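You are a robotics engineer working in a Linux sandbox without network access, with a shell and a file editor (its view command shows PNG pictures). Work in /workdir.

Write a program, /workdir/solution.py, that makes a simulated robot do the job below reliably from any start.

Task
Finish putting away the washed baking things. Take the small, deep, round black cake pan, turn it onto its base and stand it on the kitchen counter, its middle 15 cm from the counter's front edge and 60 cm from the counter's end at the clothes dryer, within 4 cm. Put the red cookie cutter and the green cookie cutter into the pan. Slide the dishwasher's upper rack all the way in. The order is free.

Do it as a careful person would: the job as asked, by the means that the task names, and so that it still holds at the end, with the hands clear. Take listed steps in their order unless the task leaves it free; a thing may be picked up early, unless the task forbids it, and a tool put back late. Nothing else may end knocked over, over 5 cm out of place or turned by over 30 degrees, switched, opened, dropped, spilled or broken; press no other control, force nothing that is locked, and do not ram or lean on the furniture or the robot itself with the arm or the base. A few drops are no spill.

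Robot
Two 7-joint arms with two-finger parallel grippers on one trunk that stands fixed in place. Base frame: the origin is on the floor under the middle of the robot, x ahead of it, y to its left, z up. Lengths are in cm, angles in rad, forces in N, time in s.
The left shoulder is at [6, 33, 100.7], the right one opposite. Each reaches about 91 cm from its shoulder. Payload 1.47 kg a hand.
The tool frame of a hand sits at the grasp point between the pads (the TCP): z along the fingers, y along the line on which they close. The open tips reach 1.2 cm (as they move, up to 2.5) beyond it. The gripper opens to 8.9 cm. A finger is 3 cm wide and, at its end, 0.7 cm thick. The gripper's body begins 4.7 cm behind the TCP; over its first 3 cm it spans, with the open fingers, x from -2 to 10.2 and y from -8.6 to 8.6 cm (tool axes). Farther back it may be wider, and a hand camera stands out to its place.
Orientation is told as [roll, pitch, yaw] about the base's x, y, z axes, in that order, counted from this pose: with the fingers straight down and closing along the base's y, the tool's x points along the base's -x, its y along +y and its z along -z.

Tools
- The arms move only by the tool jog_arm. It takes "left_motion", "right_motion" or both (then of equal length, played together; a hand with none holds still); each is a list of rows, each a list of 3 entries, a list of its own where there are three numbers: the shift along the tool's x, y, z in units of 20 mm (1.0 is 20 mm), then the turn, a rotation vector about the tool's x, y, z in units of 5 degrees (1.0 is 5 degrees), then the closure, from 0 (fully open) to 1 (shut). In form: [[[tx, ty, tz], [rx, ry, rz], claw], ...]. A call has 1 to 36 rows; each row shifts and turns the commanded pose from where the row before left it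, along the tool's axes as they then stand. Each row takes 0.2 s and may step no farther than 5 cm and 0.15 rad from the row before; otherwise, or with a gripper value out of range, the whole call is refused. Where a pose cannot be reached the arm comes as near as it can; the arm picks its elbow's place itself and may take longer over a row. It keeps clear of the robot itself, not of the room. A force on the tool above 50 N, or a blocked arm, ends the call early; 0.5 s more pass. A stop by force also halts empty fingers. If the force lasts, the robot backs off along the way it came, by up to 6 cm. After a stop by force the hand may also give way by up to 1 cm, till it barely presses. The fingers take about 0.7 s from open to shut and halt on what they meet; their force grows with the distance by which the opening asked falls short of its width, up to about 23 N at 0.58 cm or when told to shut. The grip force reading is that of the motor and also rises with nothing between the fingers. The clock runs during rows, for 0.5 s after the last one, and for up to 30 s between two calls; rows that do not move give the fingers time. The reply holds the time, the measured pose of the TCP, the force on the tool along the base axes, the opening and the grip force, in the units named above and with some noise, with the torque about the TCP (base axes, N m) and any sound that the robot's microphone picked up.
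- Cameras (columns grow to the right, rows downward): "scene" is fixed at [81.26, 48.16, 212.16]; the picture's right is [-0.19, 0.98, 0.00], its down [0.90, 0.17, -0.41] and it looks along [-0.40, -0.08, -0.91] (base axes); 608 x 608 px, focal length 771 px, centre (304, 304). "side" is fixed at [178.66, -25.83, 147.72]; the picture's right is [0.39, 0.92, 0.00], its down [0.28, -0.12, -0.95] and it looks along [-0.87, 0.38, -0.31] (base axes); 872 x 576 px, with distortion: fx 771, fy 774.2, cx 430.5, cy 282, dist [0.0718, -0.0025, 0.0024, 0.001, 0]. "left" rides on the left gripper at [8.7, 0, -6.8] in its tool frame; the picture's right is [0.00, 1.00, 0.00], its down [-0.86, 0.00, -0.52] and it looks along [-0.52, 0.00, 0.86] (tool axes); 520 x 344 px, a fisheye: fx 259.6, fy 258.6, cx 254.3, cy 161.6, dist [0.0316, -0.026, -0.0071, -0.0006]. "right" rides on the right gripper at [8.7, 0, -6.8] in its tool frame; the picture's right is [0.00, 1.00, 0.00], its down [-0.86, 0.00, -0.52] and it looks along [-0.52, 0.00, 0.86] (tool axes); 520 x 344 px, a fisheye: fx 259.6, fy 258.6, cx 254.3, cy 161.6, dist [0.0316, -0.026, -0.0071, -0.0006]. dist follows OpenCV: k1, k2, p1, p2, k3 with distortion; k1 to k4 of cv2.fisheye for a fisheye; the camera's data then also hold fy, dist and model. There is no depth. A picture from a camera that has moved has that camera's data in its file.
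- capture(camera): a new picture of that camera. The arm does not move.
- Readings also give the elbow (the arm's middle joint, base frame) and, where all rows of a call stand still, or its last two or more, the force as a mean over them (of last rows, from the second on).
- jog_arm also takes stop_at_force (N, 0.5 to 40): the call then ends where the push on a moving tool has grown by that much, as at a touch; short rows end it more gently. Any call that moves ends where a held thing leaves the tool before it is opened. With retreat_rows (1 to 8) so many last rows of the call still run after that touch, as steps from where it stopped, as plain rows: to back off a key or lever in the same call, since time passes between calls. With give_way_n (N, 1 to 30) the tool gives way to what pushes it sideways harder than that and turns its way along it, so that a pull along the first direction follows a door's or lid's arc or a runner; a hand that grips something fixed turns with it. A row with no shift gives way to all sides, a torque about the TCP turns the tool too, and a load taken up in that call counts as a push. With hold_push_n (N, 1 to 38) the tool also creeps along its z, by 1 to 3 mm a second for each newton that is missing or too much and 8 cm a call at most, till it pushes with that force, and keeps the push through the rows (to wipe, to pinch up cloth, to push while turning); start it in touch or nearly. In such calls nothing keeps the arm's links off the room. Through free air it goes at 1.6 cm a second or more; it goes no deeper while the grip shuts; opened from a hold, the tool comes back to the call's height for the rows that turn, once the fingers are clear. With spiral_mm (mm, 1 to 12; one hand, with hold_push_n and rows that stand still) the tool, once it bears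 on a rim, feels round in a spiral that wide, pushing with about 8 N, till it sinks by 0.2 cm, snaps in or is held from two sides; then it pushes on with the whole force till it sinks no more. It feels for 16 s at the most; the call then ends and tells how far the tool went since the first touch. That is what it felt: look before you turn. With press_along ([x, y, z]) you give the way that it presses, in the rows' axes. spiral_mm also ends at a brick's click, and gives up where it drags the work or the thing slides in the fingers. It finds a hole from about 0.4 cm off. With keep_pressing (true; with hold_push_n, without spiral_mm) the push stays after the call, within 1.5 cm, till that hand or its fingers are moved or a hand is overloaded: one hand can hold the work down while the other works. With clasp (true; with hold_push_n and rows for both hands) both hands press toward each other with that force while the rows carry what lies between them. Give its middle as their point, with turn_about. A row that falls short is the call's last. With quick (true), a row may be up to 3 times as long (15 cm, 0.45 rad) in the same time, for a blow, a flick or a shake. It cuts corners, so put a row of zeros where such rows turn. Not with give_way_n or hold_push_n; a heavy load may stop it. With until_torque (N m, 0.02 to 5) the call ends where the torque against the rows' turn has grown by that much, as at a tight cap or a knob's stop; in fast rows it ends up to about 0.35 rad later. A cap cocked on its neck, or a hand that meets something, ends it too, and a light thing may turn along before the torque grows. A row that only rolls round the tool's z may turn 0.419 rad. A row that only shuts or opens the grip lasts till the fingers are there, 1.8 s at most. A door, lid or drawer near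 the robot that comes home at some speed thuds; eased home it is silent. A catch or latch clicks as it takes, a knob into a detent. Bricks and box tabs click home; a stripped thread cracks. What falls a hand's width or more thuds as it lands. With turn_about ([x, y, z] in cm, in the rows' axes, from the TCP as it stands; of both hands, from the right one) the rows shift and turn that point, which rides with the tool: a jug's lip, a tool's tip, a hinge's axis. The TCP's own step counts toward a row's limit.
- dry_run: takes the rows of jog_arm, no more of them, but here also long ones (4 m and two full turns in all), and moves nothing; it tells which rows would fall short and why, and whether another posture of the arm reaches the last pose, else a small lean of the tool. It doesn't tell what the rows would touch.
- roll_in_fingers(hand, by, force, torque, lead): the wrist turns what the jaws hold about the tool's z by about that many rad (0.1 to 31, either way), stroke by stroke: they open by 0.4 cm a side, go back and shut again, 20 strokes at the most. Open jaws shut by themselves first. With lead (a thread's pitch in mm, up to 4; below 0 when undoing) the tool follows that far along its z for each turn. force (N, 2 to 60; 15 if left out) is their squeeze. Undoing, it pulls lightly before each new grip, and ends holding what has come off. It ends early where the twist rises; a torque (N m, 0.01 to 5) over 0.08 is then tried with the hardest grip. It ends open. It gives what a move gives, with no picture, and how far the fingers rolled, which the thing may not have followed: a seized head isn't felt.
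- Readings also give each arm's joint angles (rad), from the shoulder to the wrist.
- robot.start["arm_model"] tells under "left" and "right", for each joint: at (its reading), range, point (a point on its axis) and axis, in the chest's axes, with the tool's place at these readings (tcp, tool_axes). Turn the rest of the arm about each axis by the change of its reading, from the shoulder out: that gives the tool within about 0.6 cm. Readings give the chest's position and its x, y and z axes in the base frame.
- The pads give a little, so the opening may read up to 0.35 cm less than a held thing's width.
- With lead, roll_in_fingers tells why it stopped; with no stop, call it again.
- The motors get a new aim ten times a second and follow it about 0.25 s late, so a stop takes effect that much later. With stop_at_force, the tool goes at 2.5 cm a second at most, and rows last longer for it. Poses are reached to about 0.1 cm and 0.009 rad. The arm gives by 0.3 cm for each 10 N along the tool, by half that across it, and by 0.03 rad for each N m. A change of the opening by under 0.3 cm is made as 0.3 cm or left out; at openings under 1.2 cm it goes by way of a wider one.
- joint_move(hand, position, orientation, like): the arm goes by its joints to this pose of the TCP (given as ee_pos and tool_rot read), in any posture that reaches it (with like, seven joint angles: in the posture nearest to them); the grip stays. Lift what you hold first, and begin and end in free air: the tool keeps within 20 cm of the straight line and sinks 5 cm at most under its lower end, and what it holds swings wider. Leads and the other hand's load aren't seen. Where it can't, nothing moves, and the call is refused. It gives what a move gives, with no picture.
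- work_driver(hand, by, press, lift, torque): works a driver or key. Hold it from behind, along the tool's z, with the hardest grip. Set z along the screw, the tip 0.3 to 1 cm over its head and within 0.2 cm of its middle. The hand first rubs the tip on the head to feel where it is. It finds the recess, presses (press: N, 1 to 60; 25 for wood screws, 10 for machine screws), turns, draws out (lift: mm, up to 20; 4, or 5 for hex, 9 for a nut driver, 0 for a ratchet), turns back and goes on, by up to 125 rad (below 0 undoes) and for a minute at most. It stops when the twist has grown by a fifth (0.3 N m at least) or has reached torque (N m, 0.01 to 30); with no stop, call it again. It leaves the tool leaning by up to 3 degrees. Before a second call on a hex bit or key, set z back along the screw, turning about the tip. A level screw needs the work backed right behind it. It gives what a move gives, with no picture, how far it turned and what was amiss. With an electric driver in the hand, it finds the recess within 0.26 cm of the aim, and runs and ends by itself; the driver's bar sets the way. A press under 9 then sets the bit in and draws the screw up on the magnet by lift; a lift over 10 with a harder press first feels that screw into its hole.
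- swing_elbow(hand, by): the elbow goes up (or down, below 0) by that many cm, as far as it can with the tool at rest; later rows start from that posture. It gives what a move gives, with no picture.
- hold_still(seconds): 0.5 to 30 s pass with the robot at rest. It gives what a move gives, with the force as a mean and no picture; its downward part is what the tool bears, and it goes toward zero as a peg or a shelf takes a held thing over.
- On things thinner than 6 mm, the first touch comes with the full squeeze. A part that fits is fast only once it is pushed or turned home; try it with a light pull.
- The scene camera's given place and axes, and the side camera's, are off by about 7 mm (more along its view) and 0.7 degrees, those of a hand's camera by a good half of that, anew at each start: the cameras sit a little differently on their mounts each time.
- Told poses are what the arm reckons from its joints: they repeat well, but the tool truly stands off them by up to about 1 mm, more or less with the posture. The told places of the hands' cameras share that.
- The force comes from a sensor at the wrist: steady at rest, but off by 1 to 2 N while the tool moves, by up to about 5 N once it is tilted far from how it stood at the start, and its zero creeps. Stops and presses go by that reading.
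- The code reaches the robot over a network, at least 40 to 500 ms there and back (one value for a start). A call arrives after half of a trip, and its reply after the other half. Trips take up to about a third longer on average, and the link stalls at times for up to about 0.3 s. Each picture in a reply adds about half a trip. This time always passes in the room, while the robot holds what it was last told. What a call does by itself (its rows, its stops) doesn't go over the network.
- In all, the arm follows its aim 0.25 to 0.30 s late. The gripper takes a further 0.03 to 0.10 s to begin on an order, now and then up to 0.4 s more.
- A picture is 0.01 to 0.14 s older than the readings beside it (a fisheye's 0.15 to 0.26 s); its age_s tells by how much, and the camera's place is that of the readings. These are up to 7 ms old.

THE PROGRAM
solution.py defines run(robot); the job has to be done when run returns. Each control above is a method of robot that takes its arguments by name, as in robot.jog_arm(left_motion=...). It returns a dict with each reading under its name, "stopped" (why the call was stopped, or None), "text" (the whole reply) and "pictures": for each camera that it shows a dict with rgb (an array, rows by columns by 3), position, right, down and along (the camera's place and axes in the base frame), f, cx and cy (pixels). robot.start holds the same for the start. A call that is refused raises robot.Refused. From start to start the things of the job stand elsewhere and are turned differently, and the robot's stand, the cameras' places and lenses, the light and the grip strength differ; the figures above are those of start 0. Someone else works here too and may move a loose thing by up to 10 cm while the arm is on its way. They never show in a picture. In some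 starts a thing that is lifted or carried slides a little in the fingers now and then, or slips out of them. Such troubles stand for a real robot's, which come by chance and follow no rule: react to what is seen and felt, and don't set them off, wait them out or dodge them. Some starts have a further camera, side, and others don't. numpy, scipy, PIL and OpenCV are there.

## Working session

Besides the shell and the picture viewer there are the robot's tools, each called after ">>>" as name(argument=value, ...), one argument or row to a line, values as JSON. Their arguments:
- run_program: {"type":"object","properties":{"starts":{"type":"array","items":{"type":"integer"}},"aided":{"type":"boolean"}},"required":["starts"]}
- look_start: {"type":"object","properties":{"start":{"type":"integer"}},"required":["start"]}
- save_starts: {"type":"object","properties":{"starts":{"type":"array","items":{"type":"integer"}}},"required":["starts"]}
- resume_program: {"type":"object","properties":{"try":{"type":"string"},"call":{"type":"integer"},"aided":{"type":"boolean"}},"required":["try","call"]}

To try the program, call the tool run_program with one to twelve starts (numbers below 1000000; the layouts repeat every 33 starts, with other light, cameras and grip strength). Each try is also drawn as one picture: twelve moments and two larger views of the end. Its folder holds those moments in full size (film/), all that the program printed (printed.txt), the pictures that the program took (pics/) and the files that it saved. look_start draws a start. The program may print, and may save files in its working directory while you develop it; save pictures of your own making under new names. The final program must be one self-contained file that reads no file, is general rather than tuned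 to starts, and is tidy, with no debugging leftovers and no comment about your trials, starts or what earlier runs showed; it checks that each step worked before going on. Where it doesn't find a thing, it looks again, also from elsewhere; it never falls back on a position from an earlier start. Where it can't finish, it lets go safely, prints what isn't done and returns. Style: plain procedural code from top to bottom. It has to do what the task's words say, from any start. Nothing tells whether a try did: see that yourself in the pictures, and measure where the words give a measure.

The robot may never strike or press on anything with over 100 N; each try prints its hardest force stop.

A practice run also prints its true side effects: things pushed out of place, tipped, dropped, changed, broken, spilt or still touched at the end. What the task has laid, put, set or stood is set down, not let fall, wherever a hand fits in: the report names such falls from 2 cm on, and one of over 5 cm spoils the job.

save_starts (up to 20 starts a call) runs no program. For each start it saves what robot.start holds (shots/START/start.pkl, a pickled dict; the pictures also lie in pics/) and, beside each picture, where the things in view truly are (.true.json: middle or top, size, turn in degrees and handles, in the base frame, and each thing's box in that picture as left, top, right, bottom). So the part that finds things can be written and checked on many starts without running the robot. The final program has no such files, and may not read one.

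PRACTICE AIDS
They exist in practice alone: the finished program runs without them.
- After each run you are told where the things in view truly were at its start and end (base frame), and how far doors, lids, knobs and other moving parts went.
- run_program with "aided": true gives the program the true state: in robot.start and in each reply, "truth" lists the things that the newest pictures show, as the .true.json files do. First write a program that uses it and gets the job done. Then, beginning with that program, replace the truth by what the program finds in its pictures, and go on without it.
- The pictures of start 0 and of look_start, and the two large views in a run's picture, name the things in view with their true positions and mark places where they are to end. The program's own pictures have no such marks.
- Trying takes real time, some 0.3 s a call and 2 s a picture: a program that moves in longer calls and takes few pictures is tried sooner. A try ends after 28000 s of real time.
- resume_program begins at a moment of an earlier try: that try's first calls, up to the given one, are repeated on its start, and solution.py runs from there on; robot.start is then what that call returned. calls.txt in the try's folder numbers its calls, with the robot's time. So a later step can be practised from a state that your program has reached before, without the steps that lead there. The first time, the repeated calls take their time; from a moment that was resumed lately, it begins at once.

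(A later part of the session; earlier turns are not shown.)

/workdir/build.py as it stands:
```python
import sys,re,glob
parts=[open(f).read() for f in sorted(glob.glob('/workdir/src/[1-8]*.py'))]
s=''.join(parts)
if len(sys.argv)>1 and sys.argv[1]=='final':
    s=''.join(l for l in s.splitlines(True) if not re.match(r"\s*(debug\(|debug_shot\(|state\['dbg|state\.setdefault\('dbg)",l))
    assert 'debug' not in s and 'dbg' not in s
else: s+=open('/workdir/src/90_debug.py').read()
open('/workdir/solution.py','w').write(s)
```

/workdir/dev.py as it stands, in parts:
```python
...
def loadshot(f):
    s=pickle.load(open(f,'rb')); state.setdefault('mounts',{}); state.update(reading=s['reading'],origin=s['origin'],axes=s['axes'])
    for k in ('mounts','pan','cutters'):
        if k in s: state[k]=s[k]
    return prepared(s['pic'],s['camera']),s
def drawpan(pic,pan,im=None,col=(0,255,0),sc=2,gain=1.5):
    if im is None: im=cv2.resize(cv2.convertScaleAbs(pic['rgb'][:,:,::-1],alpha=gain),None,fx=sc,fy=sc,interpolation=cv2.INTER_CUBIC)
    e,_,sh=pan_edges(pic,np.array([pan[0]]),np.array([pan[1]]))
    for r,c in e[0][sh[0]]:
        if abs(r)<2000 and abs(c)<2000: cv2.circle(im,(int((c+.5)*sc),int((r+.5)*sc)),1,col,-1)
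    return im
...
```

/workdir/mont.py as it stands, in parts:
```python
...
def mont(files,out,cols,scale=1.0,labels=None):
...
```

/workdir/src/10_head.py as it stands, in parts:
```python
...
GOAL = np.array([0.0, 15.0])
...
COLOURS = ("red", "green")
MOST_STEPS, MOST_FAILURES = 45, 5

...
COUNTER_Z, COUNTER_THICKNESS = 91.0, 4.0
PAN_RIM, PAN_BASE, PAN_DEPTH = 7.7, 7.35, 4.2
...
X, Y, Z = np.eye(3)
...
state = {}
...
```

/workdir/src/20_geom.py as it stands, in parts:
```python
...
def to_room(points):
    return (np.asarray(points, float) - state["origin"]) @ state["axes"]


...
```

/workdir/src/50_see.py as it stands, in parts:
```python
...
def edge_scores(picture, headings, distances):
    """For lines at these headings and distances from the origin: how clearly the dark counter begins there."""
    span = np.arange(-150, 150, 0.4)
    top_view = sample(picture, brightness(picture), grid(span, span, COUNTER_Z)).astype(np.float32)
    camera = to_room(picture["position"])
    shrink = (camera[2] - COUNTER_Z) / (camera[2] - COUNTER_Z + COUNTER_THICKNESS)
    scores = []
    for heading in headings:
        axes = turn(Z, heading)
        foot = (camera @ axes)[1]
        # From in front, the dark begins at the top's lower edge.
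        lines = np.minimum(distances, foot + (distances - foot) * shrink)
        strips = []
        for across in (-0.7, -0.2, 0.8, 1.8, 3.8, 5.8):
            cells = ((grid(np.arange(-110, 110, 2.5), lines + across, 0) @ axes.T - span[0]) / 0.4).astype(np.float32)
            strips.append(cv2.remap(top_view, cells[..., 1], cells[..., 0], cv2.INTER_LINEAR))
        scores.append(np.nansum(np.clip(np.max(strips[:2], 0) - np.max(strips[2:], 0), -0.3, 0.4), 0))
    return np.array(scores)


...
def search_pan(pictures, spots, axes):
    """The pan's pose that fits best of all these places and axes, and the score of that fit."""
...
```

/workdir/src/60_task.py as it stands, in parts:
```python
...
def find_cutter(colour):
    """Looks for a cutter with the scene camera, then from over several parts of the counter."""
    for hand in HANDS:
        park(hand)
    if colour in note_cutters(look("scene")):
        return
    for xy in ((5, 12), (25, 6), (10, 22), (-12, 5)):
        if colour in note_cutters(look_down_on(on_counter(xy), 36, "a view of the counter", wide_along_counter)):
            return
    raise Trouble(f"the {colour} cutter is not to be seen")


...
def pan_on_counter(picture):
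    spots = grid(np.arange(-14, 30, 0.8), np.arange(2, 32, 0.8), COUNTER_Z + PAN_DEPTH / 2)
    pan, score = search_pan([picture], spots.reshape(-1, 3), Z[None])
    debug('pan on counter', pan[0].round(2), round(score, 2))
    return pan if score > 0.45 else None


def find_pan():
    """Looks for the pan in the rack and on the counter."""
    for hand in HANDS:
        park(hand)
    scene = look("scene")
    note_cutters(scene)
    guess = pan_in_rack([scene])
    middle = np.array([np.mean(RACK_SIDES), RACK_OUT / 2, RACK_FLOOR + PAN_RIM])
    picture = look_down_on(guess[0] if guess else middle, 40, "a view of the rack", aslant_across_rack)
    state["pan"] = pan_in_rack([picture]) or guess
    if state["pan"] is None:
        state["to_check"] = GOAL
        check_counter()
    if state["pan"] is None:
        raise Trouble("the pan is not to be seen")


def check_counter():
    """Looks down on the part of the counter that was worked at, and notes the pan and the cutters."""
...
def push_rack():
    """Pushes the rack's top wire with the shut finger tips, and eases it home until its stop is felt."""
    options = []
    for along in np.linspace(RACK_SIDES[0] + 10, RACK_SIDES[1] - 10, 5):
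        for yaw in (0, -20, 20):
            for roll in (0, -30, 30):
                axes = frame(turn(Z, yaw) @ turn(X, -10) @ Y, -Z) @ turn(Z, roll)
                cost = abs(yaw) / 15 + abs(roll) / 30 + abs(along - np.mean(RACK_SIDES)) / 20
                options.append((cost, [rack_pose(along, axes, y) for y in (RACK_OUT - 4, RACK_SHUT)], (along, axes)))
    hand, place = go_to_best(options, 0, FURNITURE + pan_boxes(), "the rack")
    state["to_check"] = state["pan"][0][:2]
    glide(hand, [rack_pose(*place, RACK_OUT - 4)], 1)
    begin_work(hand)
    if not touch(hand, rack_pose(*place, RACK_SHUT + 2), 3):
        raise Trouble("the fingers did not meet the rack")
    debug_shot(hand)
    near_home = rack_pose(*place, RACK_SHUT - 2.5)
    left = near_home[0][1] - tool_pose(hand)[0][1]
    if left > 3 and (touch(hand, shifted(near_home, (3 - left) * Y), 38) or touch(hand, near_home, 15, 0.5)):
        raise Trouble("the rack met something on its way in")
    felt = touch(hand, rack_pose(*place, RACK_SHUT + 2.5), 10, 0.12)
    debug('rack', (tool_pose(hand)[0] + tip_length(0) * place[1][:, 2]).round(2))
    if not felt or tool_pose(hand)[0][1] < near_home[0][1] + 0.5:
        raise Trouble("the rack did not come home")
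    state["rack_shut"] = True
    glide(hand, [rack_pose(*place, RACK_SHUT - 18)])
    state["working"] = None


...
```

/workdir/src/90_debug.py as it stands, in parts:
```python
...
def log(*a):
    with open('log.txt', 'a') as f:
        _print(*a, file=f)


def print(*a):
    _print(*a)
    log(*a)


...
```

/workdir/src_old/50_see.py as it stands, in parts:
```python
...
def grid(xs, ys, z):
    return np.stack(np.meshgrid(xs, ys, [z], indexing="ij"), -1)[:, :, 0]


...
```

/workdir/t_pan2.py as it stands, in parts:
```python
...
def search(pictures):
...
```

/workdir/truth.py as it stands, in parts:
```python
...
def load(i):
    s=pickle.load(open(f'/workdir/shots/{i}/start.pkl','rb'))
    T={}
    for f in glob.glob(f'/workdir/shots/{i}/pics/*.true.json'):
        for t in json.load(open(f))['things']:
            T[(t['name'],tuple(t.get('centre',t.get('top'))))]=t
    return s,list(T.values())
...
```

View /workdir/runs/009_start2/film.png

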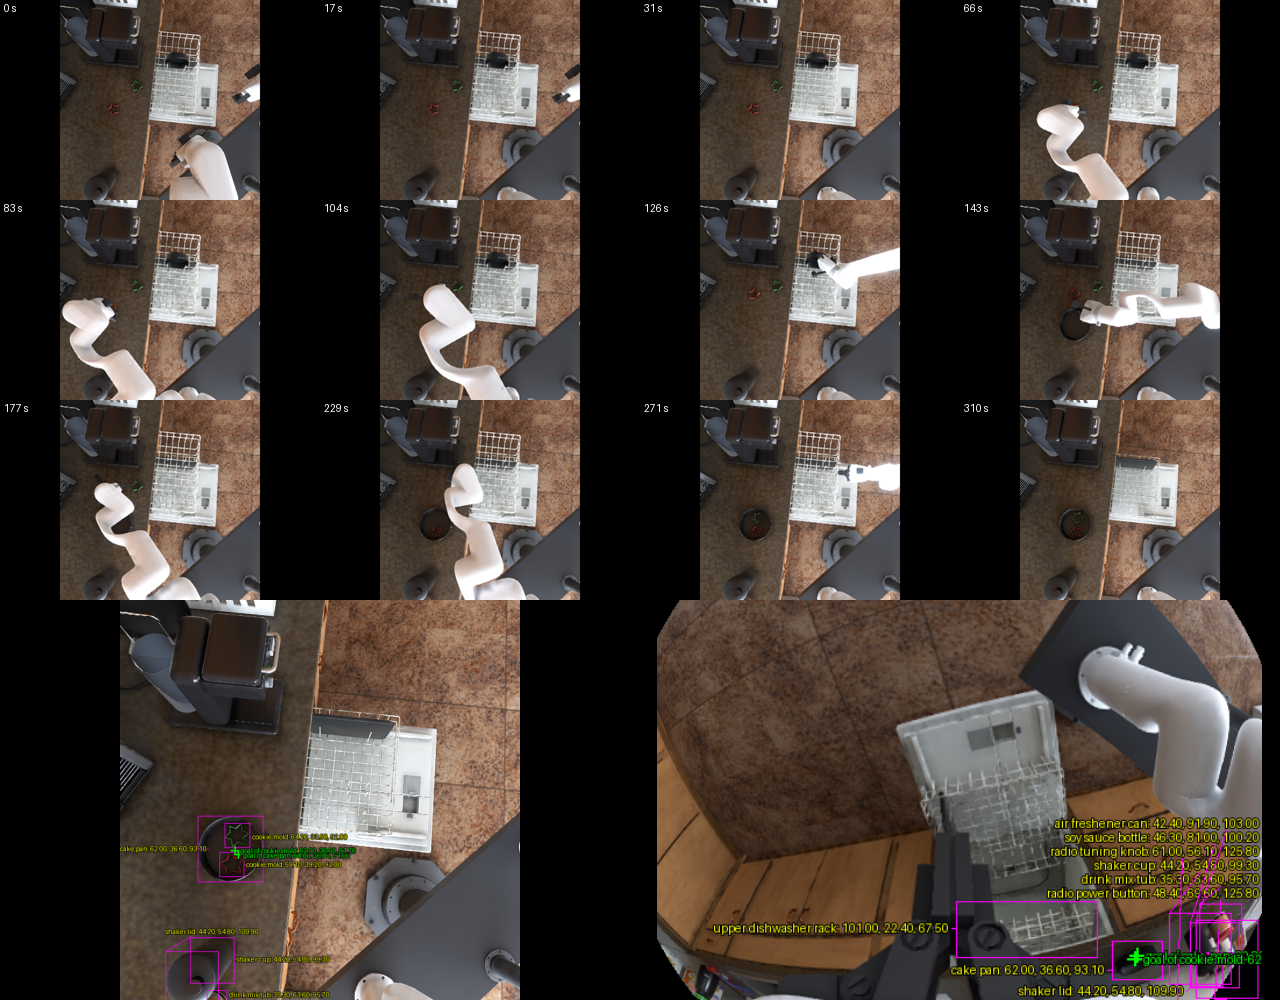

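```bash
cd /workdir && python3 - <<'EOF'
def sub(f,a,b):
    s=open(f).read(); assert a in s,(f,a); open(f,'w').write(s.replace(a,b))
sub('src/50_see.py','for across in (-0.7, -0.2, 0.8, 1.8, 3.8, 5.8):','for across in (-0.3, 0.2, 1.2, 2.2, 4.2, 6.2):')
sub('src/60_task.py','RACK_SHUT + 2.5), 10, 0.12)','RACK_SHUT + 2.5), 10, 0.06)')
EOF
cat > t_pc.py <<'EOF'
from dev import *
ims=[]
for f in sorted(glob.glob('runs/009*/shot_*.pkl')):
    pic,s=loadshot(f)
    if s['camera']=='scene': continue
    tp=[to_room(t['centre']) for t in s['truth'] or [] if t['name']=='cake pan']
    c=to_room(pic['position'])
    if not(119<c[2]<132) or s['reading'][s['camera']+'_grip_width']<8: continue
    spots = grid(np.arange(-14, 30, 0.8), np.arange(2, 32, 0.8), COUNTER_Z + PAN_DEPTH / 2)
    pan, score = search_pan([pic], spots.reshape(-1, 3), Z[None])
    if score<1.1: print(f[5:],c.round(),tp and tp[0].round(1),pan[0].round(1),round(float(score),2))
    if score<1 and tp and tp[0][2]>90 or (score>0.3 and score<0.7): ims.append(drawpan(pic,pan,sc=1,gain=2))
mont(ims,'v/a.png',3,1)
EOF
python3 t_pc.py
```

```text
009_start0/shot_002.pkl [ 22.   2. 131.] [ 45.4 -14.5  73.3] [-13.8  14.2  93.1] 0.19
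009_start0/shot_015.pkl [ -3.  16. 123.] [ 0.1 14.9 93.1] [ 0.2 14.5 93.1] 1.07
009_start10/shot_002.pkl [ 22. -10. 130.] [ 45.7 -13.   73.3] [-13.8  14.1  93.1] 0.23
009_start10/shot_015.pkl [  3.  15. 123.] [ 0.  15.1 93.1] [-0.1 15.3 93.1] 1.07
009_start12/shot_002.pkl [ 22. -10. 128.] [ 45.2 -12.1  73.3] [ 7.8  7.  93.1] 0.23
009_start12/shot_007.pkl [ 16.  10. 123.] [ 44.8 -13.6  73.3] [-15.8  17.   93.1] 0.17
009_start19/shot_002.pkl [ 22.   2. 131.] [ 45.6 -12.5  73.3] [-13.8  16.1  93.1] 0.17
009_start19/shot_012.pkl [ -0.  15. 123.] [ 0.3 14.7 93.1] [ 0.2 14.7 93.1] 1.05
009_start19/shot_015.pkl [ -1.  18. 123.] [ 0.3 14.7 93.1] [ 0.  14.8 93.1] 0.67
009_start19/shot_017.pkl [  0.  15. 123.] [ 0.3 14.7 93.1] [ 0.3 14.6 93.1] 0.9
009_start2/shot_002.pkl [ 22.  -9. 129.] [ 45.6 -13.8  73.3] [24.8  1.9 93.1] 0.27
009_start2/shot_007.pkl [ 16.  18. 124.] [ 45.6 -14.   73.3] [25.3 16.6 93.1] 0.22
009_start2/shot_018.pkl [  4.  15. 124.] [ 0.2 14.7 93.1] [ 0.1 14.8 93.1] 1.05
009_start29/shot_002.pkl [ 22.   2. 130.] [ 45.2 -13.5  73.3] [-15.1  14.4  93.1] 0.16
```

View /workdir/v/a.png

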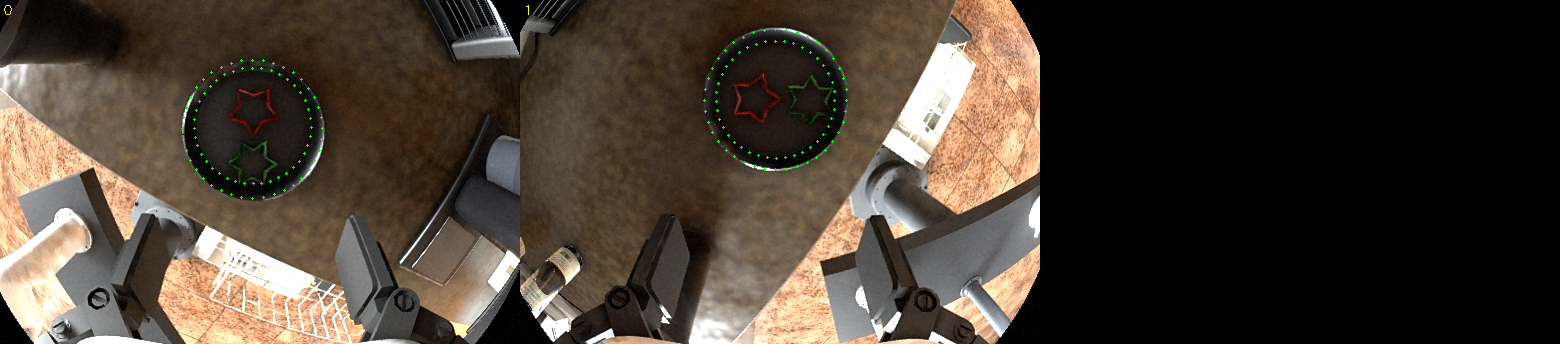

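```bash
cd /workdir && python3 - <<'EOF'
def sub(f,a,b):
    s=open(f).read(); assert a in s,(f,a); open(f,'w').write(s.replace(a,b))
T='src/60_task.py'
sub(T,'return pan if score > 0.45 else None','return pan if score > 0.4 else None')
sub(T,'''    if state["pan"] is None:
        state["to_check"] = GOAL
        check_counter()
''','''    for xy in LOOKOUTS:
        if state["pan"] is None:
            state["to_check"] = np.array(xy)
            check_counter()
''')
sub(T,'for xy in ((5, 12), (25, 6), (10, 22), (-12, 5)):','for xy in LOOKOUTS:')
sub('src/10_head.py','MOST_STEPS,','LOOKOUTS = ((5, 12), (25, 6), (10, 22), (-12, 5))   # places on the counter over which a hand looks for a lost thing\nMOST_STEPS,')
EOF
cat > summ.py <<'EOF'
import sys,glob,re
for d in sorted(glob.glob(f'/workdir/runs/{sys.argv[1]}*'),key=lambda d:int(d.split('start')[1])):
    L=open(d+'/log.txt').read().split('\n'); out=[]
    for l in L:
        if l.startswith('room'): room=re.search(r'heading (\S+) robot (\[.*?\])',l).groups()
        elif l.startswith(('Trouble','Not done','Done')): out.append(l[:170])
        elif l.startswith('grip'): out.append('g%d %s'%(l.count(',')+1,l.split()[-1]))
        elif 'heard' in l: out.append(re.search(r'heard[^|]*',l).group(0)+'@'+re.search(r't=(\S+)',l).group(1))
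        elif l.startswith('rack'): out.append('rack '+l[l.index('[')+1:].split()[1])
        elif l.startswith(('pan close','pan on')): out.append('p'+l.split()[-1])
    print(d[14:],*room,'; '.join(out))
EOF
python3 build.py
```

```text
(no output)
```

>>> run_program(
  starts=[36,38,39,41,44,46,47,48,49,50],
  aided=true,
)

```text
start 36: the program ran to its end; ended at 258 s after 125 calls; force stops 0; side effects: none; picture: runs/010_start36/film.png
truly, at the start (base frame, cm): cake pan middle [70.3, -12.3, 73.3], turned -135.0 degrees; left counter top [62.9, 31.8, 91.0], turned -135.0 degrees; cookie mold middle [59.1, 22.5, 91.6], turned 155.0 degrees; cookie mold middle [69.4, 32.2, 91.6], turned -64.0 degrees; upper dishwasher rack middle [72.0, 0.5, 67.5], slid to 36.0 (shut 0.0, open 38.0); shaker lid middle [40.7, 58.3, 109.9], turned -135.0 degrees; cup size dial middle [77.8, 10.2, 113.2], turned to 60.0 degrees (shut 0.0, open 120.0)
truly, at the end (base frame, cm): cake pan middle [58.3, 39.6, 93.1], turned -137.0 degrees; left counter top [62.9, 31.8, 91.0], turned -135.0 degrees; cookie mold middle [60.8, 37.0, 92.0], turned 134.0 degrees; cookie mold middle [55.7, 42.2, 92.0], turned -45.0 degrees; upper dishwasher rack middle [97.4, 25.9, 67.5], slid to -0.0 (shut 0.0, open 38.0); shaker lid middle [40.7, 58.3, 109.9], turned -135.0 degrees; radio power button middle [44.8, 73.1, 125.8], slid to -0.0 (shut 0.0, open 0.3); drink mix tub middle [31.8, 67.2, 95.7], turned -90.0 degrees; shaker cup middle [40.7, 58.3, 99.3], turned -135.0 degrees; radio tuning knob middle [57.5, 59.6, 125.8], turned to 40.0 degrees (shut 0.0, open 240.0); soy sauce bottle middle [42.8, 84.5, 100.2], turned -85.0 degrees
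truly, parts that move: upper dishwasher rack slides from 0 (shut) to 380 (open) mm: 360 at the start, -0 to 360 on the way, -0 at the end; cup size dial turns from 0 (shut) to 120 (open) degrees: 60 at the start, 60 to 60 on the way, 60 at the end; radio tuning knob turns from 0 (shut) to 240 (open) degrees: 40 at the start, 40 to 40 on the way, 40 at the end; radio power button slides from 0 (shut) to 3 (open) mm: -0 at the start, -0 to -0 on the way, -0 at the end; brew button slides from 0 (shut) to 3 (open) mm: -0 at the start, -0 to -0 on the way, -0 at the end; brewer lid turns from 0 (shut) to 80 (open) degrees: -0 at the start, -0 to -0 on the way, -0 at the end; bug lamp switch turns from 0 (shut) to 40 (open) degrees: -0 at the start, -0 to -0 on the way, -0 at the end; bug lamp tray slides from 0 (shut) to 60 (open) mm: 0 at the start, 0 to 0 on the way, 0 at the end
Done.

start 38: the program ran to its end; ended at 339 s after 152 calls; force stops 0; side effects: none; picture: runs/010_start38/film.png
truly, at the start (base frame, cm): cake pan middle [70.3, -19.4, 73.3], turned -135.0 degrees; left counter top [62.9, 24.8, 91.0], turned -135.0 degrees; cookie mold middle [72.1, 14.1, 91.6], turned -140.0 degrees; cookie mold middle [67.2, 24.8, 91.6], turned 163.0 degrees; upper dishwasher rack middle [72.0, -6.6, 67.5], slid to 36.0 (shut 0.0, open 38.0); shaker lid middle [40.6, 51.3, 109.9], turned -135.0 degrees; shaker cup middle [40.6, 51.3, 99.3], turned -135.0 degrees; cup size dial middle [77.8, 3.2, 113.2], turned to 60.0 degrees (shut 0.0, open 120.0)
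truly, at the end (base frame, cm): cake pan middle [58.2, 32.4, 93.1], turned -165.0 degrees; left counter top [62.9, 24.8, 91.0], turned -135.0 degrees; cookie mold middle [61.2, 32.4, 92.0], turned 91.0 degrees; cookie mold middle [54.3, 33.4, 92.0], turned 164.0 degrees; upper dishwasher rack middle [97.4, 18.9, 67.5], slid to -0.0 (shut 0.0, open 38.0); radio power button middle [44.8, 66.1, 125.8], slid to -0.0 (shut 0.0, open 0.3); shaker lid middle [40.6, 51.3, 109.9], turned -135.0 degrees; drink mix tub middle [31.8, 60.1, 95.7], turned -90.0 degrees; shaker cup middle [40.6, 51.3, 99.3], turned -135.0 degrees; radio tuning knob middle [57.5, 52.6, 125.8], turned to 40.0 degrees (shut 0.0, open 240.0); soy sauce bottle middle [42.8, 77.4, 100.2], turned -85.0 degrees; air freshener can middle [38.9, 88.4, 103.0], turned -85.0 degrees
truly, parts that move: upper dishwasher rack slides from 0 (shut) to 380 (open) mm: 360 at the start, -0 to 360 on the way, -0 at the end; cup size dial turns from 0 (shut) to 120 (open) degrees: 60 at the start, 60 to 60 on the way, 60 at the end; radio tuning knob turns from 0 (shut) to 240 (open) degrees: 40 at the start, 40 to 40 on the way, 40 at the end; radio power button slides from 0 (shut) to 3 (open) mm: -0 at the start, -0 to -0 on the way, -0 at the end; brew button slides from 0 (shut) to 3 (open) mm: -0 at the start, -0 to -0 on the way, -0 at the end; brewer lid turns from 0 (shut) to 80 (open) degrees: -0 at the start, -0 to -0 on the way, -0 at the end; bug lamp tray slides from 0 (shut) to 60 (open) mm: 0 at the start, 0 to 0 on the way, 0 at the end; towel chest top drawer slides from 0 (shut) to 370 (open) mm: 0 at the start, 0 to 0 on the way, 0 at the end
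Done.

start 39: the program ran to its end; ended at 284 s after 142 calls; force stops 0; side effects: none; picture: runs/010_start39/film.png
truly, at the start (base frame, cm): cake pan middle [70.3, -12.3, 73.3], turned -135.0 degrees; left counter top [62.9, 31.8, 91.0], turned -135.0 degrees; cookie mold middle [64.1, 33.7, 91.6], turned -46.0 degrees; cookie mold middle [65.0, 15.9, 91.6], turned 73.0 degrees; upper dishwasher rack middle [72.0, 0.5, 67.5], slid to 36.0 (shut 0.0, open 38.0); shaker lid middle [40.6, 58.3, 109.9], turned -135.0 degrees; shaker cup middle [40.6, 58.3, 99.3], turned -135.0 degrees
truly, at the end (base frame, cm): cake pan middle [58.6, 39.8, 93.1], turned -137.0 degrees; left counter top [62.9, 31.8, 91.0], turned -135.0 degrees; cookie mold middle [57.4, 43.5, 92.0], turned -75.0 degrees; cookie mold middle [59.6, 35.9, 92.0], turned 105.0 degrees; upper dishwasher rack middle [97.4, 26.0, 67.5], slid to -0.0 (shut 0.0, open 38.0); shaker lid middle [40.6, 58.3, 109.9], turned -135.0 degrees; radio power button middle [44.8, 73.1, 125.8], slid to -0.0 (shut 0.0, open 0.3); drink mix tub middle [31.8, 67.2, 95.7], turned -90.0 degrees; shaker cup middle [40.6, 58.3, 99.3], turned -135.0 degrees; radio tuning knob middle [57.5, 59.6, 125.8], turned to 40.0 degrees (shut 0.0, open 240.0); soy sauce bottle middle [42.8, 84.5, 100.2], turned -85.0 degrees
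truly, parts that move: upper dishwasher rack slides from 0 (shut) to 380 (open) mm: 360 at the start, -0 to 360 on the way, -0 at the end; cup size dial turns from 0 (shut) to 120 (open) degrees: 60 at the start, 60 to 60 on the way, 60 at the end; radio tuning knob turns from 0 (shut) to 240 (open) degrees: 40 at the start, 40 to 40 on the way, 40 at the end; radio power button slides from 0 (shut) to 3 (open) mm: -0 at the start, -0 to -0 on the way, -0 at the end; brew button slides from 0 (shut) to 3 (open) mm: -0 at the start, -0 to -0 on the way, -0 at the end; brewer lid turns from 0 (shut) to 80 (open) degrees: -0 at the start, -0 to -0 on the way, -0 at the end; bug lamp switch turns from 0 (shut) to 40 (open) degrees: -0 at the start, -0 to -0 on the way, -0 at the end; bug lamp tray slides from 0 (shut) to 60 (open) mm: 0 at the start, 0 to 0 on the way, 0 at the end
Done.

start 41: the program ran to its end; ended at 255 s after 122 calls; force stops 0; side effects: none; picture: runs/010_start41/film.png
truly, at the start (base frame, cm): cake pan middle [66.8, -15.8, 73.3], turned -135.0 degrees; left counter top [59.4, 28.3, 91.0], turned -135.0 degrees; cookie mold middle [68.8, 34.7, 91.6], turned 54.0 degrees; cookie mold middle [50.8, 22.4, 91.6], turned 14.0 degrees; upper dishwasher rack middle [68.4, -3.0, 67.5], slid to 36.0 (shut 0.0, open 38.0); shaker lid middle [37.1, 54.8, 109.9], turned -135.0 degrees; radio tuning knob middle [54.0, 56.1, 125.8], turned to 40.0 degrees (shut 0.0, open 240.0); cup size dial middle [74.3, 6.7, 113.2], turned to 60.0 degrees (shut 0.0, open 120.0); shaker cup middle [37.1, 54.8, 99.3], turned -135.0 degrees
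truly, at the end (base frame, cm): cake pan middle [55.0, 35.8, 93.1], turned -167.0 degrees; left counter top [59.4, 28.3, 91.0], turned -135.0 degrees; cookie mold middle [52.1, 38.5, 92.0], turned 43.0 degrees; cookie mold middle [56.8, 32.9, 92.0], turned 29.0 degrees; upper dishwasher rack middle [93.9, 22.4, 67.5], slid to -0.0 (shut 0.0, open 38.0); shaker lid middle [37.1, 54.8, 109.9], turned -135.0 degrees; radio power button middle [41.3, 69.6, 125.8], slid to -0.0 (shut 0.0, open 0.3); drink mix tub middle [28.3, 63.6, 95.7], turned -90.0 degrees; shaker cup middle [37.1, 54.8, 99.3], turned -135.0 degrees; radio tuning knob middle [54.0, 56.1, 125.8], turned to 40.0 degrees (shut 0.0, open 240.0); soy sauce bottle middle [39.2, 81.0, 100.2], turned -85.0 degrees; air freshener can middle [35.3, 91.9, 103.0], turned -85.0 degrees
truly, parts that move: upper dishwasher rack slides from 0 (shut) to 380 (open) mm: 360 at the start, -0 to 360 on the way, -0 at the end; radio tuning knob turns from 0 (shut) to 240 (open) degrees: 40 at the start, 40 to 40 on the way, 40 at the end; cup size dial turns from 0 (shut) to 120 (open) degrees: 60 at the start, 60 to 60 on the way, 60 at the end; radio power button slides from 0 (shut) to 3 (open) mm: -0 at the start, -0 to -0 on the way, -0 at the end; brew button slides from 0 (shut) to 3 (open) mm: -0 at the start, -0 to -0 on the way, -0 at the end; brewer lid turns from 0 (shut) to 80 (open) degrees: -0 at the start, -0 to -0 on the way, -0 at the end; bug lamp switch turns from 0 (shut) to 40 (open) degrees: -0 at the start, -0 to -0 on the way, -0 at the end; bug lamp tray slides from 0 (shut) to 60 (open) mm: 0 at the start, 0 to 0 on the way, 0 at the end
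Done.

start 44: the program ran to its end; ended at 265 s after 139 calls; force stops 0; side effects: none; picture: runs/010_start44/film.png
truly, at the start (base frame, cm): cake pan middle [70.3, -19.4, 73.3], turned -135.0 degrees; left counter top [62.9, 24.7, 91.0], turned -135.0 degrees; cookie mold middle [63.9, 21.9, 91.6], turned 14.0 degrees; cookie mold middle [60.9, 13.2, 91.6], turned 144.0 degrees; upper dishwasher rack middle [72.0, -6.6, 67.5], slid to 36.0 (shut 0.0, open 38.0); shaker lid middle [40.7, 51.3, 109.9], turned -135.0 degrees; shaker cup middle [40.7, 51.3, 99.3], turned -135.0 degrees; radio tuning knob middle [57.5, 52.6, 125.8], turned to 40.0 degrees (shut 0.0, open 240.0); cup size dial middle [77.8, 3.1, 113.2], turned to 60.0 degrees (shut 0.0, open 120.0)
truly, at the end (base frame, cm): cake pan middle [58.5, 31.9, 93.1], turned -161.0 degrees; left counter top [62.9, 24.7, 91.0], turned -135.0 degrees; cookie mold middle [57.4, 35.8, 92.0], turned 15.0 degrees; cookie mold middle [59.6, 27.9, 92.0], turned -165.0 degrees; upper dishwasher rack middle [97.4, 18.9, 67.5], slid to -0.0 (shut 0.0, open 38.0); shaker lid middle [40.7, 51.3, 109.9], turned -135.0 degrees; radio power button middle [44.8, 66.0, 125.8], slid to -0.0 (shut 0.0, open 0.3); drink mix tub middle [31.8, 60.1, 95.7], turned -90.0 degrees; shaker cup middle [40.7, 51.3, 99.3], turned -135.0 degrees; radio tuning knob middle [57.5, 52.6, 125.8], turned to 40.0 degrees (shut 0.0, open 240.0); soy sauce bottle middle [42.8, 77.4, 100.2], turned -85.0 degrees; air freshener can middle [38.9, 88.4, 103.0], turned -85.0 degrees
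truly, parts that move: upper dishwasher rack slides from 0 (shut) to 380 (open) mm: 360 at the start, -0 to 360 on the way, -0 at the end; radio tuning knob turns from 0 (shut) to 240 (open) degrees: 40 at the start, 40 to 40 on the way, 40 at the end; cup size dial turns from 0 (shut) to 120 (open) degrees: 60 at the start, 60 to 60 on the way, 60 at the end; brew button slides from 0 (shut) to 3 (open) mm: -0 at the start, -0 to -0 on the way, -0 at the end; brewer lid turns from 0 (shut) to 80 (open) degrees: -0 at the start, -0 to -0 on the way, -0 at the end; bug lamp switch turns from 0 (shut) to 40 (open) degrees: -0 at the start, -0 to -0 on the way, -0 at the end; bug lamp tray slides from 0 (shut) to 60 (open) mm: 0 at the start, 0 to 0 on the way, 0 at the end; towel chest top drawer slides from 0 (shut) to 370 (open) mm: 0 at the start, 0 to 0 on the way, 0 at the end
Done.

start 46: the program ran to its end; ended at 281 s after 141 calls; force stops 0; side effects: none; picture: runs/010_start46/film.png
truly, at the start (base frame, cm): cake pan middle [70.3, -19.4, 73.3], turned -135.0 degrees; left counter top [62.9, 24.7, 91.0], turned -135.0 degrees; cookie mold middle [62.8, 18.4, 91.6], turned 54.0 degrees; cookie mold middle [74.3, 27.1, 91.6], turned -123.0 degrees; upper dishwasher rack middle [72.0, -6.6, 67.5], slid to 36.0 (shut 0.0, open 38.0); shaker lid middle [40.7, 51.3, 109.9], turned -135.0 degrees; cup size dial middle [77.8, 3.1, 113.2], turned to 60.0 degrees (shut 0.0, open 120.0); shaker cup middle [40.7, 51.3, 99.3], turned -135.0 degrees; radio tuning knob middle [57.5, 52.6, 125.8], turned to 40.0 degrees (shut 0.0, open 240.0)
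truly, at the end (base frame, cm): cake pan middle [58.6, 32.3, 93.1], turned -165.0 degrees; left counter top [62.9, 24.7, 91.0], turned -135.0 degrees; cookie mold middle [55.8, 34.9, 92.0], turned 52.0 degrees; cookie mold middle [59.9, 29.6, 92.0], turned 31.0 degrees; upper dishwasher rack middle [97.4, 18.9, 67.5], slid to -0.0 (shut 0.0, open 38.0); radio power button middle [44.8, 66.0, 125.8], slid to -0.0 (shut 0.0, open 0.3); shaker lid middle [40.7, 51.3, 109.9], turned -135.0 degrees; drink mix tub middle [31.8, 60.1, 95.7], turned -90.0 degrees; shaker cup middle [40.7, 51.3, 99.3], turned -135.0 degrees; radio tuning knob middle [57.5, 52.6, 125.8], turned to 40.0 degrees (shut 0.0, open 240.0); soy sauce bottle middle [42.8, 77.4, 100.2], turned -85.0 degrees; air freshener can middle [38.9, 88.4, 103.0], turned -85.0 degrees
truly, parts that move: upper dishwasher rack slides from 0 (shut) to 380 (open) mm: 360 at the start, -0 to 360 on the way, -0 at the end; cup size dial turns from 0 (shut) to 120 (open) degrees: 60 at the start, 60 to 60 on the way, 60 at the end; radio tuning knob turns from 0 (shut) to 240 (open) degrees: 40 at the start, 40 to 40 on the way, 40 at the end; radio power button slides from 0 (shut) to 3 (open) mm: -0 at the start, -0 to -0 on the way, -0 at the end; brew button slides from 0 (shut) to 3 (open) mm: -0 at the start, -0 to -0 on the way, -0 at the end; brewer lid turns from 0 (shut) to 80 (open) degrees: -0 at the start, -0 to -0 on the way, -0 at the end; bug lamp switch turns from 0 (shut) to 40 (open) degrees: -0 at the start, -0 to -0 on the way, -0 at the end; bug lamp tray slides from 0 (shut) to 60 (open) mm: 0 at the start, 0 to 0 on the way, 0 at the end
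Done.

start 47: the program ran to its end; ended at 337 s after 153 calls; force stops 0; side effects: none; picture: runs/010_start47/film.png
truly, at the start (base frame, cm): cake pan middle [73.8, -15.8, 73.3], turned -135.0 degrees; left counter top [66.5, 28.3, 91.0], turned -135.0 degrees; cookie mold middle [62.3, 26.0, 91.6], turned -18.0 degrees; cookie mold middle [74.4, 37.2, 91.6], turned 41.0 degrees; upper dishwasher rack middle [75.5, -3.0, 67.5], slid to 36.0 (shut 0.0, open 38.0); shaker lid middle [44.2, 54.8, 109.9], turned -135.0 degrees; shaker cup middle [44.2, 54.8, 99.3], turned -135.0 degrees
truly, at the end (base frame, cm): cake pan middle [61.7, 36.0, 93.1], turned -161.0 degrees; left counter top [66.5, 28.3, 91.0], turned -135.0 degrees; cookie mold middle [64.3, 38.6, 92.0], turned 44.0 degrees; cookie mold middle [59.1, 33.5, 92.0], turned 38.0 degrees; upper dishwasher rack middle [101.0, 22.4, 67.5], slid to -0.0 (shut 0.0, open 38.0); shaker lid middle [44.2, 54.8, 109.9], turned -135.0 degrees; radio power button middle [48.4, 69.6, 125.8], slid to -0.0 (shut 0.0, open 0.3); drink mix tub middle [35.3, 63.6, 95.7], turned -90.0 degrees; shaker cup middle [44.2, 54.8, 99.3], turned -135.0 degrees; radio tuning knob middle [61.0, 56.1, 125.8], turned to 40.0 degrees (shut 0.0, open 240.0); soy sauce bottle middle [46.3, 81.0, 100.2], turned -85.0 degrees; air freshener can middle [42.4, 91.9, 103.0], turned -85.0 degrees
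truly, parts that move: upper dishwasher rack slides from 0 (shut) to 380 (open) mm: 360 at the start, -0 to 360 on the way, -0 at the end; radio tuning knob turns from 0 (shut) to 240 (open) degrees: 40 at the start, 40 to 40 on the way, 40 at the end; radio power button slides from 0 (shut) to 3 (open) mm: -0 at the start, -0 to -0 on the way, -0 at the end; cup size dial turns from 0 (shut) to 120 (open) degrees: 60 at the start, 60 to 60 on the way, 60 at the end; brew button slides from 0 (shut) to 3 (open) mm: -0 at the start, -0 to -0 on the way, -0 at the end; brewer lid turns from 0 (shut) to 80 (open) degrees: -0 at the start, -0 to -0 on the way, -0 at the end; bug lamp switch turns from 0 (shut) to 40 (open) degrees: -0 at the start, -0 to -0 on the way, -0 at the end; towel chest top drawer slides from 0 (shut) to 370 (open) mm: 0 at the start, 0 to 0 on the way, 0 at the end
Done.

start 48: the program ran to its end; ended at 248 s after 128 calls; force stops 0; side effects: none; picture: runs/010_start48/film.png
truly, at the start (base frame, cm): cake pan middle [63.2, -12.3, 73.3], turned -135.0 degrees; left counter top [55.9, 31.8, 91.0], turned -135.0 degrees; cookie mold middle [56.3, 25.6, 91.6], turned -6.0 degrees; cookie mold middle [70.4, 25.1, 91.6], turned 156.0 degrees; upper dishwasher rack middle [64.9, 0.5, 67.5], slid to 36.0 (shut 0.0, open 38.0); cup size dial middle [70.7, 10.2, 113.2], turned to 60.0 degrees (shut 0.0, open 120.0); shaker lid middle [33.6, 58.3, 109.9], turned -135.0 degrees; brew button middle [76.8, 4.7, 113.2], slid to -0.0 (shut 0.0, open 0.3); shaker cup middle [33.6, 58.3, 99.3], turned -135.0 degrees; radio tuning knob middle [50.4, 59.6, 125.8], turned to 40.0 degrees (shut 0.0, open 240.0); brewer lid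 middle [78.2, 11.7, 117.3], turned to -0.0 degrees (shut 0.0, open 80.0)
truly, at the end (base frame, cm): cake pan middle [51.1, 39.5, 93.1], turned -136.0 degrees; left counter top [55.9, 31.8, 91.0], turned -135.0 degrees; cookie mold middle [51.9, 37.3, 92.0], turned 15.0 degrees; cookie mold middle [49.9, 42.4, 92.0], turned 121.0 degrees; upper dishwasher rack middle [90.4, 26.0, 67.5], slid to -0.0 (shut 0.0, open 38.0); shaker lid middle [33.6, 58.3, 109.9], turned -135.0 degrees; radio power button middle [37.7, 73.1, 125.8], slid to -0.0 (shut 0.0, open 0.3); shaker cup middle [33.6, 58.3, 99.3], turned -135.0 degrees; drink mix tub middle [24.7, 67.2, 95.7], turned -90.0 degrees; radio tuning knob middle [50.4, 59.6, 125.8], turned to 40.0 degrees (shut 0.0, open 240.0); soy sauce bottle middle [35.7, 84.5, 100.2], turned -85.0 degrees; air freshener can middle [31.8, 95.5, 103.0], turned -85.0 degrees
truly, parts that move: upper dishwasher rack slides from 0 (shut) to 380 (open) mm: 360 at the start, -0 to 360 on the way, -0 at the end; cup size dial turns from 0 (shut) to 120 (open) degrees: 60 at the start, 60 to 60 on the way, 60 at the end; brew button slides from 0 (shut) to 3 (open) mm: -0 at the start, -0 to -0 on the way, -0 at the end; radio tuning knob turns from 0 (shut) to 240 (open) degrees: 40 at the start, 40 to 40 on the way, 40 at the end; brewer lid turns from 0 (shut) to 80 (open) degrees: -0 at the start, -0 to -0 on the way, -0 at the end; radio power button slides from 0 (shut) to 3 (open) mm: -0 at the start, -0 to -0 on the way, -0 at the end; bug lamp switch turns from 0 (shut) to 40 (open) degrees: -0 at the start, -0 to -0 on the way, -0 at the end; glass cabinet right door turns from 0 (shut) to 105 (open) degrees: 0 at the start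, 0 to 0 on the way, 0 at the end
Trouble: a move of the left arm was refused: it found no way there; nothing moved
Done.

start 49: the program ran to its end; ended at 396 s after 183 calls; force stops 0; side effects: none; picture: runs/010_start49/film.png
truly, at the start (base frame, cm): cake pan middle [66.8, -15.9, 73.3], turned -135.0 degrees; left counter top [59.4, 28.3, 91.0], turned -135.0 degrees; cookie mold middle [64.3, 32.0, 91.6], turned -158.0 degrees; cookie mold middle [57.6, 24.0, 91.6], turned -81.0 degrees; upper dishwasher rack middle [68.4, -3.0, 67.5], slid to 36.0 (shut 0.0, open 38.0); shaker lid middle [37.1, 54.8, 109.9], turned -135.0 degrees; cup size dial middle [74.3, 6.7, 113.2], turned to 60.0 degrees (shut 0.0, open 120.0); shaker cup middle [37.1, 54.8, 99.3], turned -135.0 degrees
truly, at the end (base frame, cm): cake pan middle [55.0, 35.6, 93.1], turned -137.0 degrees; left counter top [59.4, 28.3, 91.0], turned -135.0 degrees; cookie mold middle [55.7, 32.2, 92.0], turned -166.0 degrees; cookie mold middle [54.1, 39.1, 92.0], turned -75.0 degrees; upper dishwasher rack middle [93.9, 22.4, 67.5], slid to -0.0 (shut 0.0, open 38.0); shaker lid middle [37.1, 54.8, 109.9], turned -135.0 degrees; radio power button middle [41.3, 69.6, 125.8], slid to -0.0 (shut 0.0, open 0.3); drink mix tub middle [28.3, 63.6, 95.7], turned -90.0 degrees; shaker cup middle [37.1, 54.8, 99.3], turned -135.0 degrees; radio tuning knob middle [54.0, 56.1, 125.8], turned to 40.0 degrees (shut 0.0, open 240.0); soy sauce bottle middle [39.2, 81.0, 100.2], turned -85.0 degrees; air freshener can middle [35.4, 91.9, 103.0], turned -85.0 degrees
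truly, parts that move: upper dishwasher rack slides from 0 (shut) to 380 (open) mm: 360 at the start, -0 to 360 on the way, -0 at the end; cup size dial turns from 0 (shut) to 120 (open) degrees: 60 at the start, 60 to 60 on the way, 60 at the end; radio tuning knob turns from 0 (shut) to 240 (open) degrees: 40 at the start, 40 to 40 on the way, 40 at the end; radio power button slides from 0 (shut) to 3 (open) mm: -0 at the start, -0 to -0 on the way, -0 at the end; brew button slides from 0 (shut) to 3 (open) mm: -0 at the start, -0 to -0 on the way, -0 at the end; brewer lid turns from 0 (shut) to 80 (open) degrees: -0 at the start, -0 to -0 on the way, -0 at the end; bug lamp switch turns from 0 (shut) to 40 (open) degrees: -0 at the start, -0 to -0 on the way, -0 at the end; bug lamp tray slides from 0 (shut) to 60 (open) mm: 0 at the start, 0 to 0 on the way, 0 at the end
Done.

start 50: the program ran to its end; ended at 245 s after 126 calls; force stops 0; side effects: none; picture: runs/010_start50/film.png
truly, at the start (base frame, cm): cake pan middle [73.8, -22.9, 73.3], turned -135.0 degrees; left counter top [66.5, 21.2, 91.0], turned -135.0 degrees; cookie mold middle [82.7, 20.5, 91.6], turned -26.0 degrees; cookie mold middle [76.9, 11.5, 91.6], turned 50.0 degrees; upper dishwasher rack middle [75.5, -10.1, 67.5], slid to 36.0 (shut 0.0, open 38.0); shaker lid middle [44.2, 47.7, 109.9], turned -135.0 degrees; shaker cup middle [44.2, 47.7, 99.3], turned -135.0 degrees; radio tuning knob middle [61.0, 49.0, 125.8], turned to 40.0 degrees (shut 0.0, open 240.0)
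truly, at the end (base frame, cm): cake pan middle [62.1, 29.2, 93.1], turned -167.0 degrees; left counter top [66.5, 21.2, 91.0], turned -135.0 degrees; cookie mold middle [58.5, 30.0, 92.0], turned -32.0 degrees; cookie mold middle [65.4, 29.3, 92.0], turned -90.0 degrees; upper dishwasher rack middle [101.0, 15.4, 67.5], slid to -0.0 (shut 0.0, open 38.0); radio power button middle [48.4, 62.5, 125.8], slid to -0.0 (shut 0.0, open 0.3); shaker lid middle [44.2, 47.7, 109.9], turned -135.0 degrees; drink mix tub middle [35.3, 56.6, 95.7], turned -90.0 degrees; shaker cup middle [44.2, 47.7, 99.3], turned -135.0 degrees; soy sauce bottle middle [46.3, 73.9, 100.2], turned -85.0 degrees; air freshener can middle [42.4, 84.9, 103.0], turned -85.0 degrees; radio tuning knob middle [61.0, 49.0, 125.8], turned to 40.0 degrees (shut 0.0, open 240.0); lint trap lid middle [12.7, 88.4, 93.4], turned to -0.0 degrees (shut 0.0, open 100.0)
truly, parts that move: upper dishwasher rack slides from 0 (shut) to 380 (open) mm: 360 at the start, -0 to 360 on the way, -0 at the end; radio tuning knob turns from 0 (shut) to 240 (open) degrees: 40 at the start, 40 to 40 on the way, 40 at the end; radio power button slides from 0 (shut) to 3 (open) mm: -0 at the start, -0 to -0 on the way, -0 at the end; lint trap lid turns from 0 (shut) to 100 (open) degrees: -0 at the start, -0 to -0 on the way, -0 at the end; cup size dial turns from 0 (shut) to 120 (open) degrees: 60 at the start, 60 to 60 on the way, 60 at the end; brew button slides from 0 (shut) to 3 (open) mm: -0 at the start, -0 to -0 on the way, -0 at the end; brewer lid turns from 0 (shut) to 80 (open) degrees: -0 at the start, -0 to -0 on the way, -0 at the end; bug lamp switch turns from 0 (shut) to 40 (open) degrees: -0 at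 the start, -0 to -0 on the way, -0 at the end
Done.
```

```bash
cd /workdir && python3 summ.py 010; grep -B6 -A3 Trouble runs/010_start48/log.txt | cut -c1-200
```

```text
010_start36 -45.40 [-12.62 -54.29   0.  ] p0.91; p1.56; g1 4.8; p1.49; g2 4.8; p1.04; heard: thud@242.2; rack 9.34; p1.32; Done.
010_start38 -45.00 [-18.  -49.2   0. ] g1 4.92; p1.22; p1.46; g2 4.79; p1.31; g1 4.85; p1.19; rack 9.08; p1.19; Done.
010_start39 -45.50 [-12.35 -54.65   0.  ] g2 4.8; p1.17; p1.38; g1 4.8; p1.14; g2 4.92; p1.21; rack 9.12; p1.11; Done.
010_start41 -45.65 [-12.79 -49.63   0.  ] p1.25; p1.29; g2 4.83; p1.28; g1 4.83; p1.11; rack 9.26; p1.17; Done.
010_start44 -45.20 [-18.33 -49.36   0.  ] g1 4.8; p1.2; p1.35; g1 4.84; p1.24; g1 4.84; p1.05; rack 9.14; p1.09; Done.
010_start46 -45.20 [-18.08 -49.46   0.  ] p1.21; p1.57; g4 4.83; p1.4; g2 4.79; p1.37; heard: thud@260.9; rack 9.09; p1.38; Done.
010_start47 -45.20 [-17.81 -54.36   0.  ] g1 4.81; p1.14; p1.56; g3 4.81; p1.51; g1 4.84; p1.18; rack 9.15; p1.26; Done.
010_start48 -45.00 [ -8.  -49.1   0. ] Trouble: a move of the left arm was refused: it found no way there; nothing moved; p0.89; p1.6; g1 4.85; p1.47; g2 4.85; p1.21; rack 9.14; p1.47; Done.
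010_start49 -45.00 [-13.25 -49.3    0.  ] g3 4.8; g2 4.89; p0.76; p1.47; g1 4.89; p1.28; g2 4.91; p1.09; rack 9.; p1.13; Done.
010_start50 -45.55 [-22.42 -50.02   0.  ] p1.17; p1.66; g2 4.88; p1.47; g1 4.8; p1.31; rack 8.8; p1.49; Done.
swing right [ 0.53  0.2   0.02  1.7  -0.64  1.55  2.02] [ 0.01  0.   -0.01 -0.    0.   -0.   -0.  ] t=49.1 p=[ 44.93 -25.54 103.37] F=[-0.3 -0.6 -0.4] M=[ 0.02 -0.06  0.06] w=8.4 g=0.2 stop= 
swing right [ 0.   -0.01  0.02  1.7  -0.43  1.66  1.87] [ 0.24 -0.   -0.24  0.   -0.   -0.    0.  ] t=50.5 p=[ 56.62 -44.87 110.38] F=[-0.1 -0.8 -0.4] M=[ 0.09 -0.04  0.03] w=8.4 g=0.0 stop= 
swing right [-0.52 -0.23  0.01  1.7  -0.21  1.77  1.72] [ 0.02 -0.   -0.01  0.   -0.   -0.    0.  ] t=52.2 p=[ 56.43 -63.55 116.81] F=[-0.2 -0.8 -0.1] M=[ 0.11 -0.04  0.  ] w=8.4 g=0.1 stop= 
swing right [-1.05 -0.44  0.    1.7   0.    1.88  1.57] [ 0.02 -0.   -0.02  0.   -0.   -0.    0.01] t=53.6 p=[ 48.52 -75.96 122.69] F=[-0.1 -1.1  0. ] M=[ 0.13 -0.01  0.  ] w=8.4 g=0.2 stop= 
plan the pan left 2.75 3 [ 36.3 -15.6  83. ] [ 0.85  0.46 -0.26] [ 0.5  -0.85  0.15] (array([-3.12665628e-04,  2.58117616e-01,  9.66113450e-01]), -30, 1, 0) cpu=11
swing left [ 0.69 -0.49 -0.42  1.71 -1.12  1.83  2.01] [-0.08  0.02  0.04 -0.    0.04 -0.03 -0.02] t=55.4 p=[-17.01  16.9  131.97] F=[ 0.9  0.1 -0.3] M=[0.05 0.16 0.04] w=8.4 g=0.1 stop= 
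Trouble: a move of the left arm was refused: it found no way there; nothing moved
plan the pan left 2.46 3 [ 36.3 -15.6  83. ] [ 0.85  0.46 -0.26] [ 0.5  -0.85  0.15] (array([-3.12665628e-04,  2.58117616e-01,  9.66113450e-01]), -30, 1, 0) cpu=16
swing left [ 0.67 -0.15 -0.03  1.95 -1.41  1.24  1.91] [-0.02  0.    0.02 -0.    0.   -0.   -0.  ] t=62.7 p=[ 19.37   6.12 123.35] F=[0.6 0.2 0.1] M=[-0.01  0.09 -0.01] w=8.4 g=0.0 stop= 
swing left [ 0.73  0.16  0.12  1.95 -1.72  1.04  1.7 ] [ 0.  0. -0. -0.  0.  0. -0.] t=63.9 p=[ 34.79  -7.88 110.31] F=[ 0.4 -0.3  0.2] M=[ 0.01  0.08 -0.05] w=8.4 g=0.0 stop= 
```

```bash
cd /workdir && cat > moved.py <<'EOF'
import sys,glob,pickle,numpy as np
for d in sorted(glob.glob(f'/workdir/runs/{sys.argv[1]}*')):
    prev=None
    for f in sorted(glob.glob(d+'/shot_*.pkl')):
        s=pickle.load(open(f,'rb'))
        T=[(t['name'],np.array(t.get('centre',t.get('top')))) for t in s['truth'] or []]
        if prev:
            for k,(n,c) in enumerate(T):
                old=[p for m,p in prev if m==n]
                if old and min(np.linalg.norm(c-p) for p in old)>0.9 and 'rack' not in n and (n not in('cake pan','cookie mold') or abs(c[2]-91.6)<.1 or abs(c[2]-73.3)<.2):
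                    print(d[14:],f[-7:-4],n,c,[p.tolist() for p in old])
        prev=T or prev
EOF
python3 moved.py 0 | cut -c1-150; grep -h -i -B1 -A2 -e 'left the' -e 'slip' runs/00[3-7]*/printed.txt | cut -c1-420 | head
```

```text
007_start9 020 cookie mold [61.3 30.4 91.6] [[66.2, 26.9, 91.6], [60.3, 31.5, 91.6]]
007_start9 021 cookie mold [62.7 29.1 91.6] [[66.5, 27.2, 91.6], [61.3, 30.4, 91.6]]
009_start12 007 cookie mold [70.7 14.5 91.6] [[82.3, 20.5, 91.6], [70.7, 14.5, 94.7]]
009_start2 007 cookie mold [75.5 28.5 91.6] [[75.5, 28.4, 94.5], [71.4, 16.4, 91.6]]
010_start38 007 cookie mold [73.9 24.9 91.6] [[72.1, 14.1, 91.6], [73.8, 24.8, 94.3]]
010_start39 007 cookie mold [68.7 28.8 91.6] [[68.8, 28.7, 94.7], [65.0, 15.9, 91.6]]
010_start44 007 cookie mold [69.5 20.6 91.6] [[69.5, 20.5, 94.8], [60.9, 13.2, 91.6]]
010_start47 007 cookie mold [68.3 20.8 91.6] [[68.4, 20.9, 94.7], [74.4, 37.2, 91.6]]
010_start49 007 cookie mold [68.5 27.1 91.6] [[68.6, 27.1, 94.8], [57.6, 24.0, 91.6]]
010_start49 010 cookie mold [60.1 20.6 91.6] [[68.5, 27.1, 91.6], [60.1, 20.6, 94.8]]
shot 12 [('cake ', [0.2, 14.8, 93.1], 0, -89.0), ('cooki', [13.0, 2.7, 98.9], 0, 130.0), ('cooki', [25.6, 9.0, 91.6], 0, -46.0)] 
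jog left 6 {} t=76.3 p=[  8.41   6.75 101.32] F=[0.3 0.  0. ] M=[-0.01  0.03 -0.01] w=0.0 g=17.4 q=[-0.81 -0.48 -0.13  2.36 -0.06  1.26  1.36] stop=stopped in row 3 (left hand): the held thing left the tool; the commanded pose is now the measured one stopped in row 3 (left hand): the held thing left the tool; the commanded pose is now the measured one
TROUBLE the left arm was stopped: stopped in row 3 (left hand): the held thing left the tool; the commanded pose is now the measured one
```

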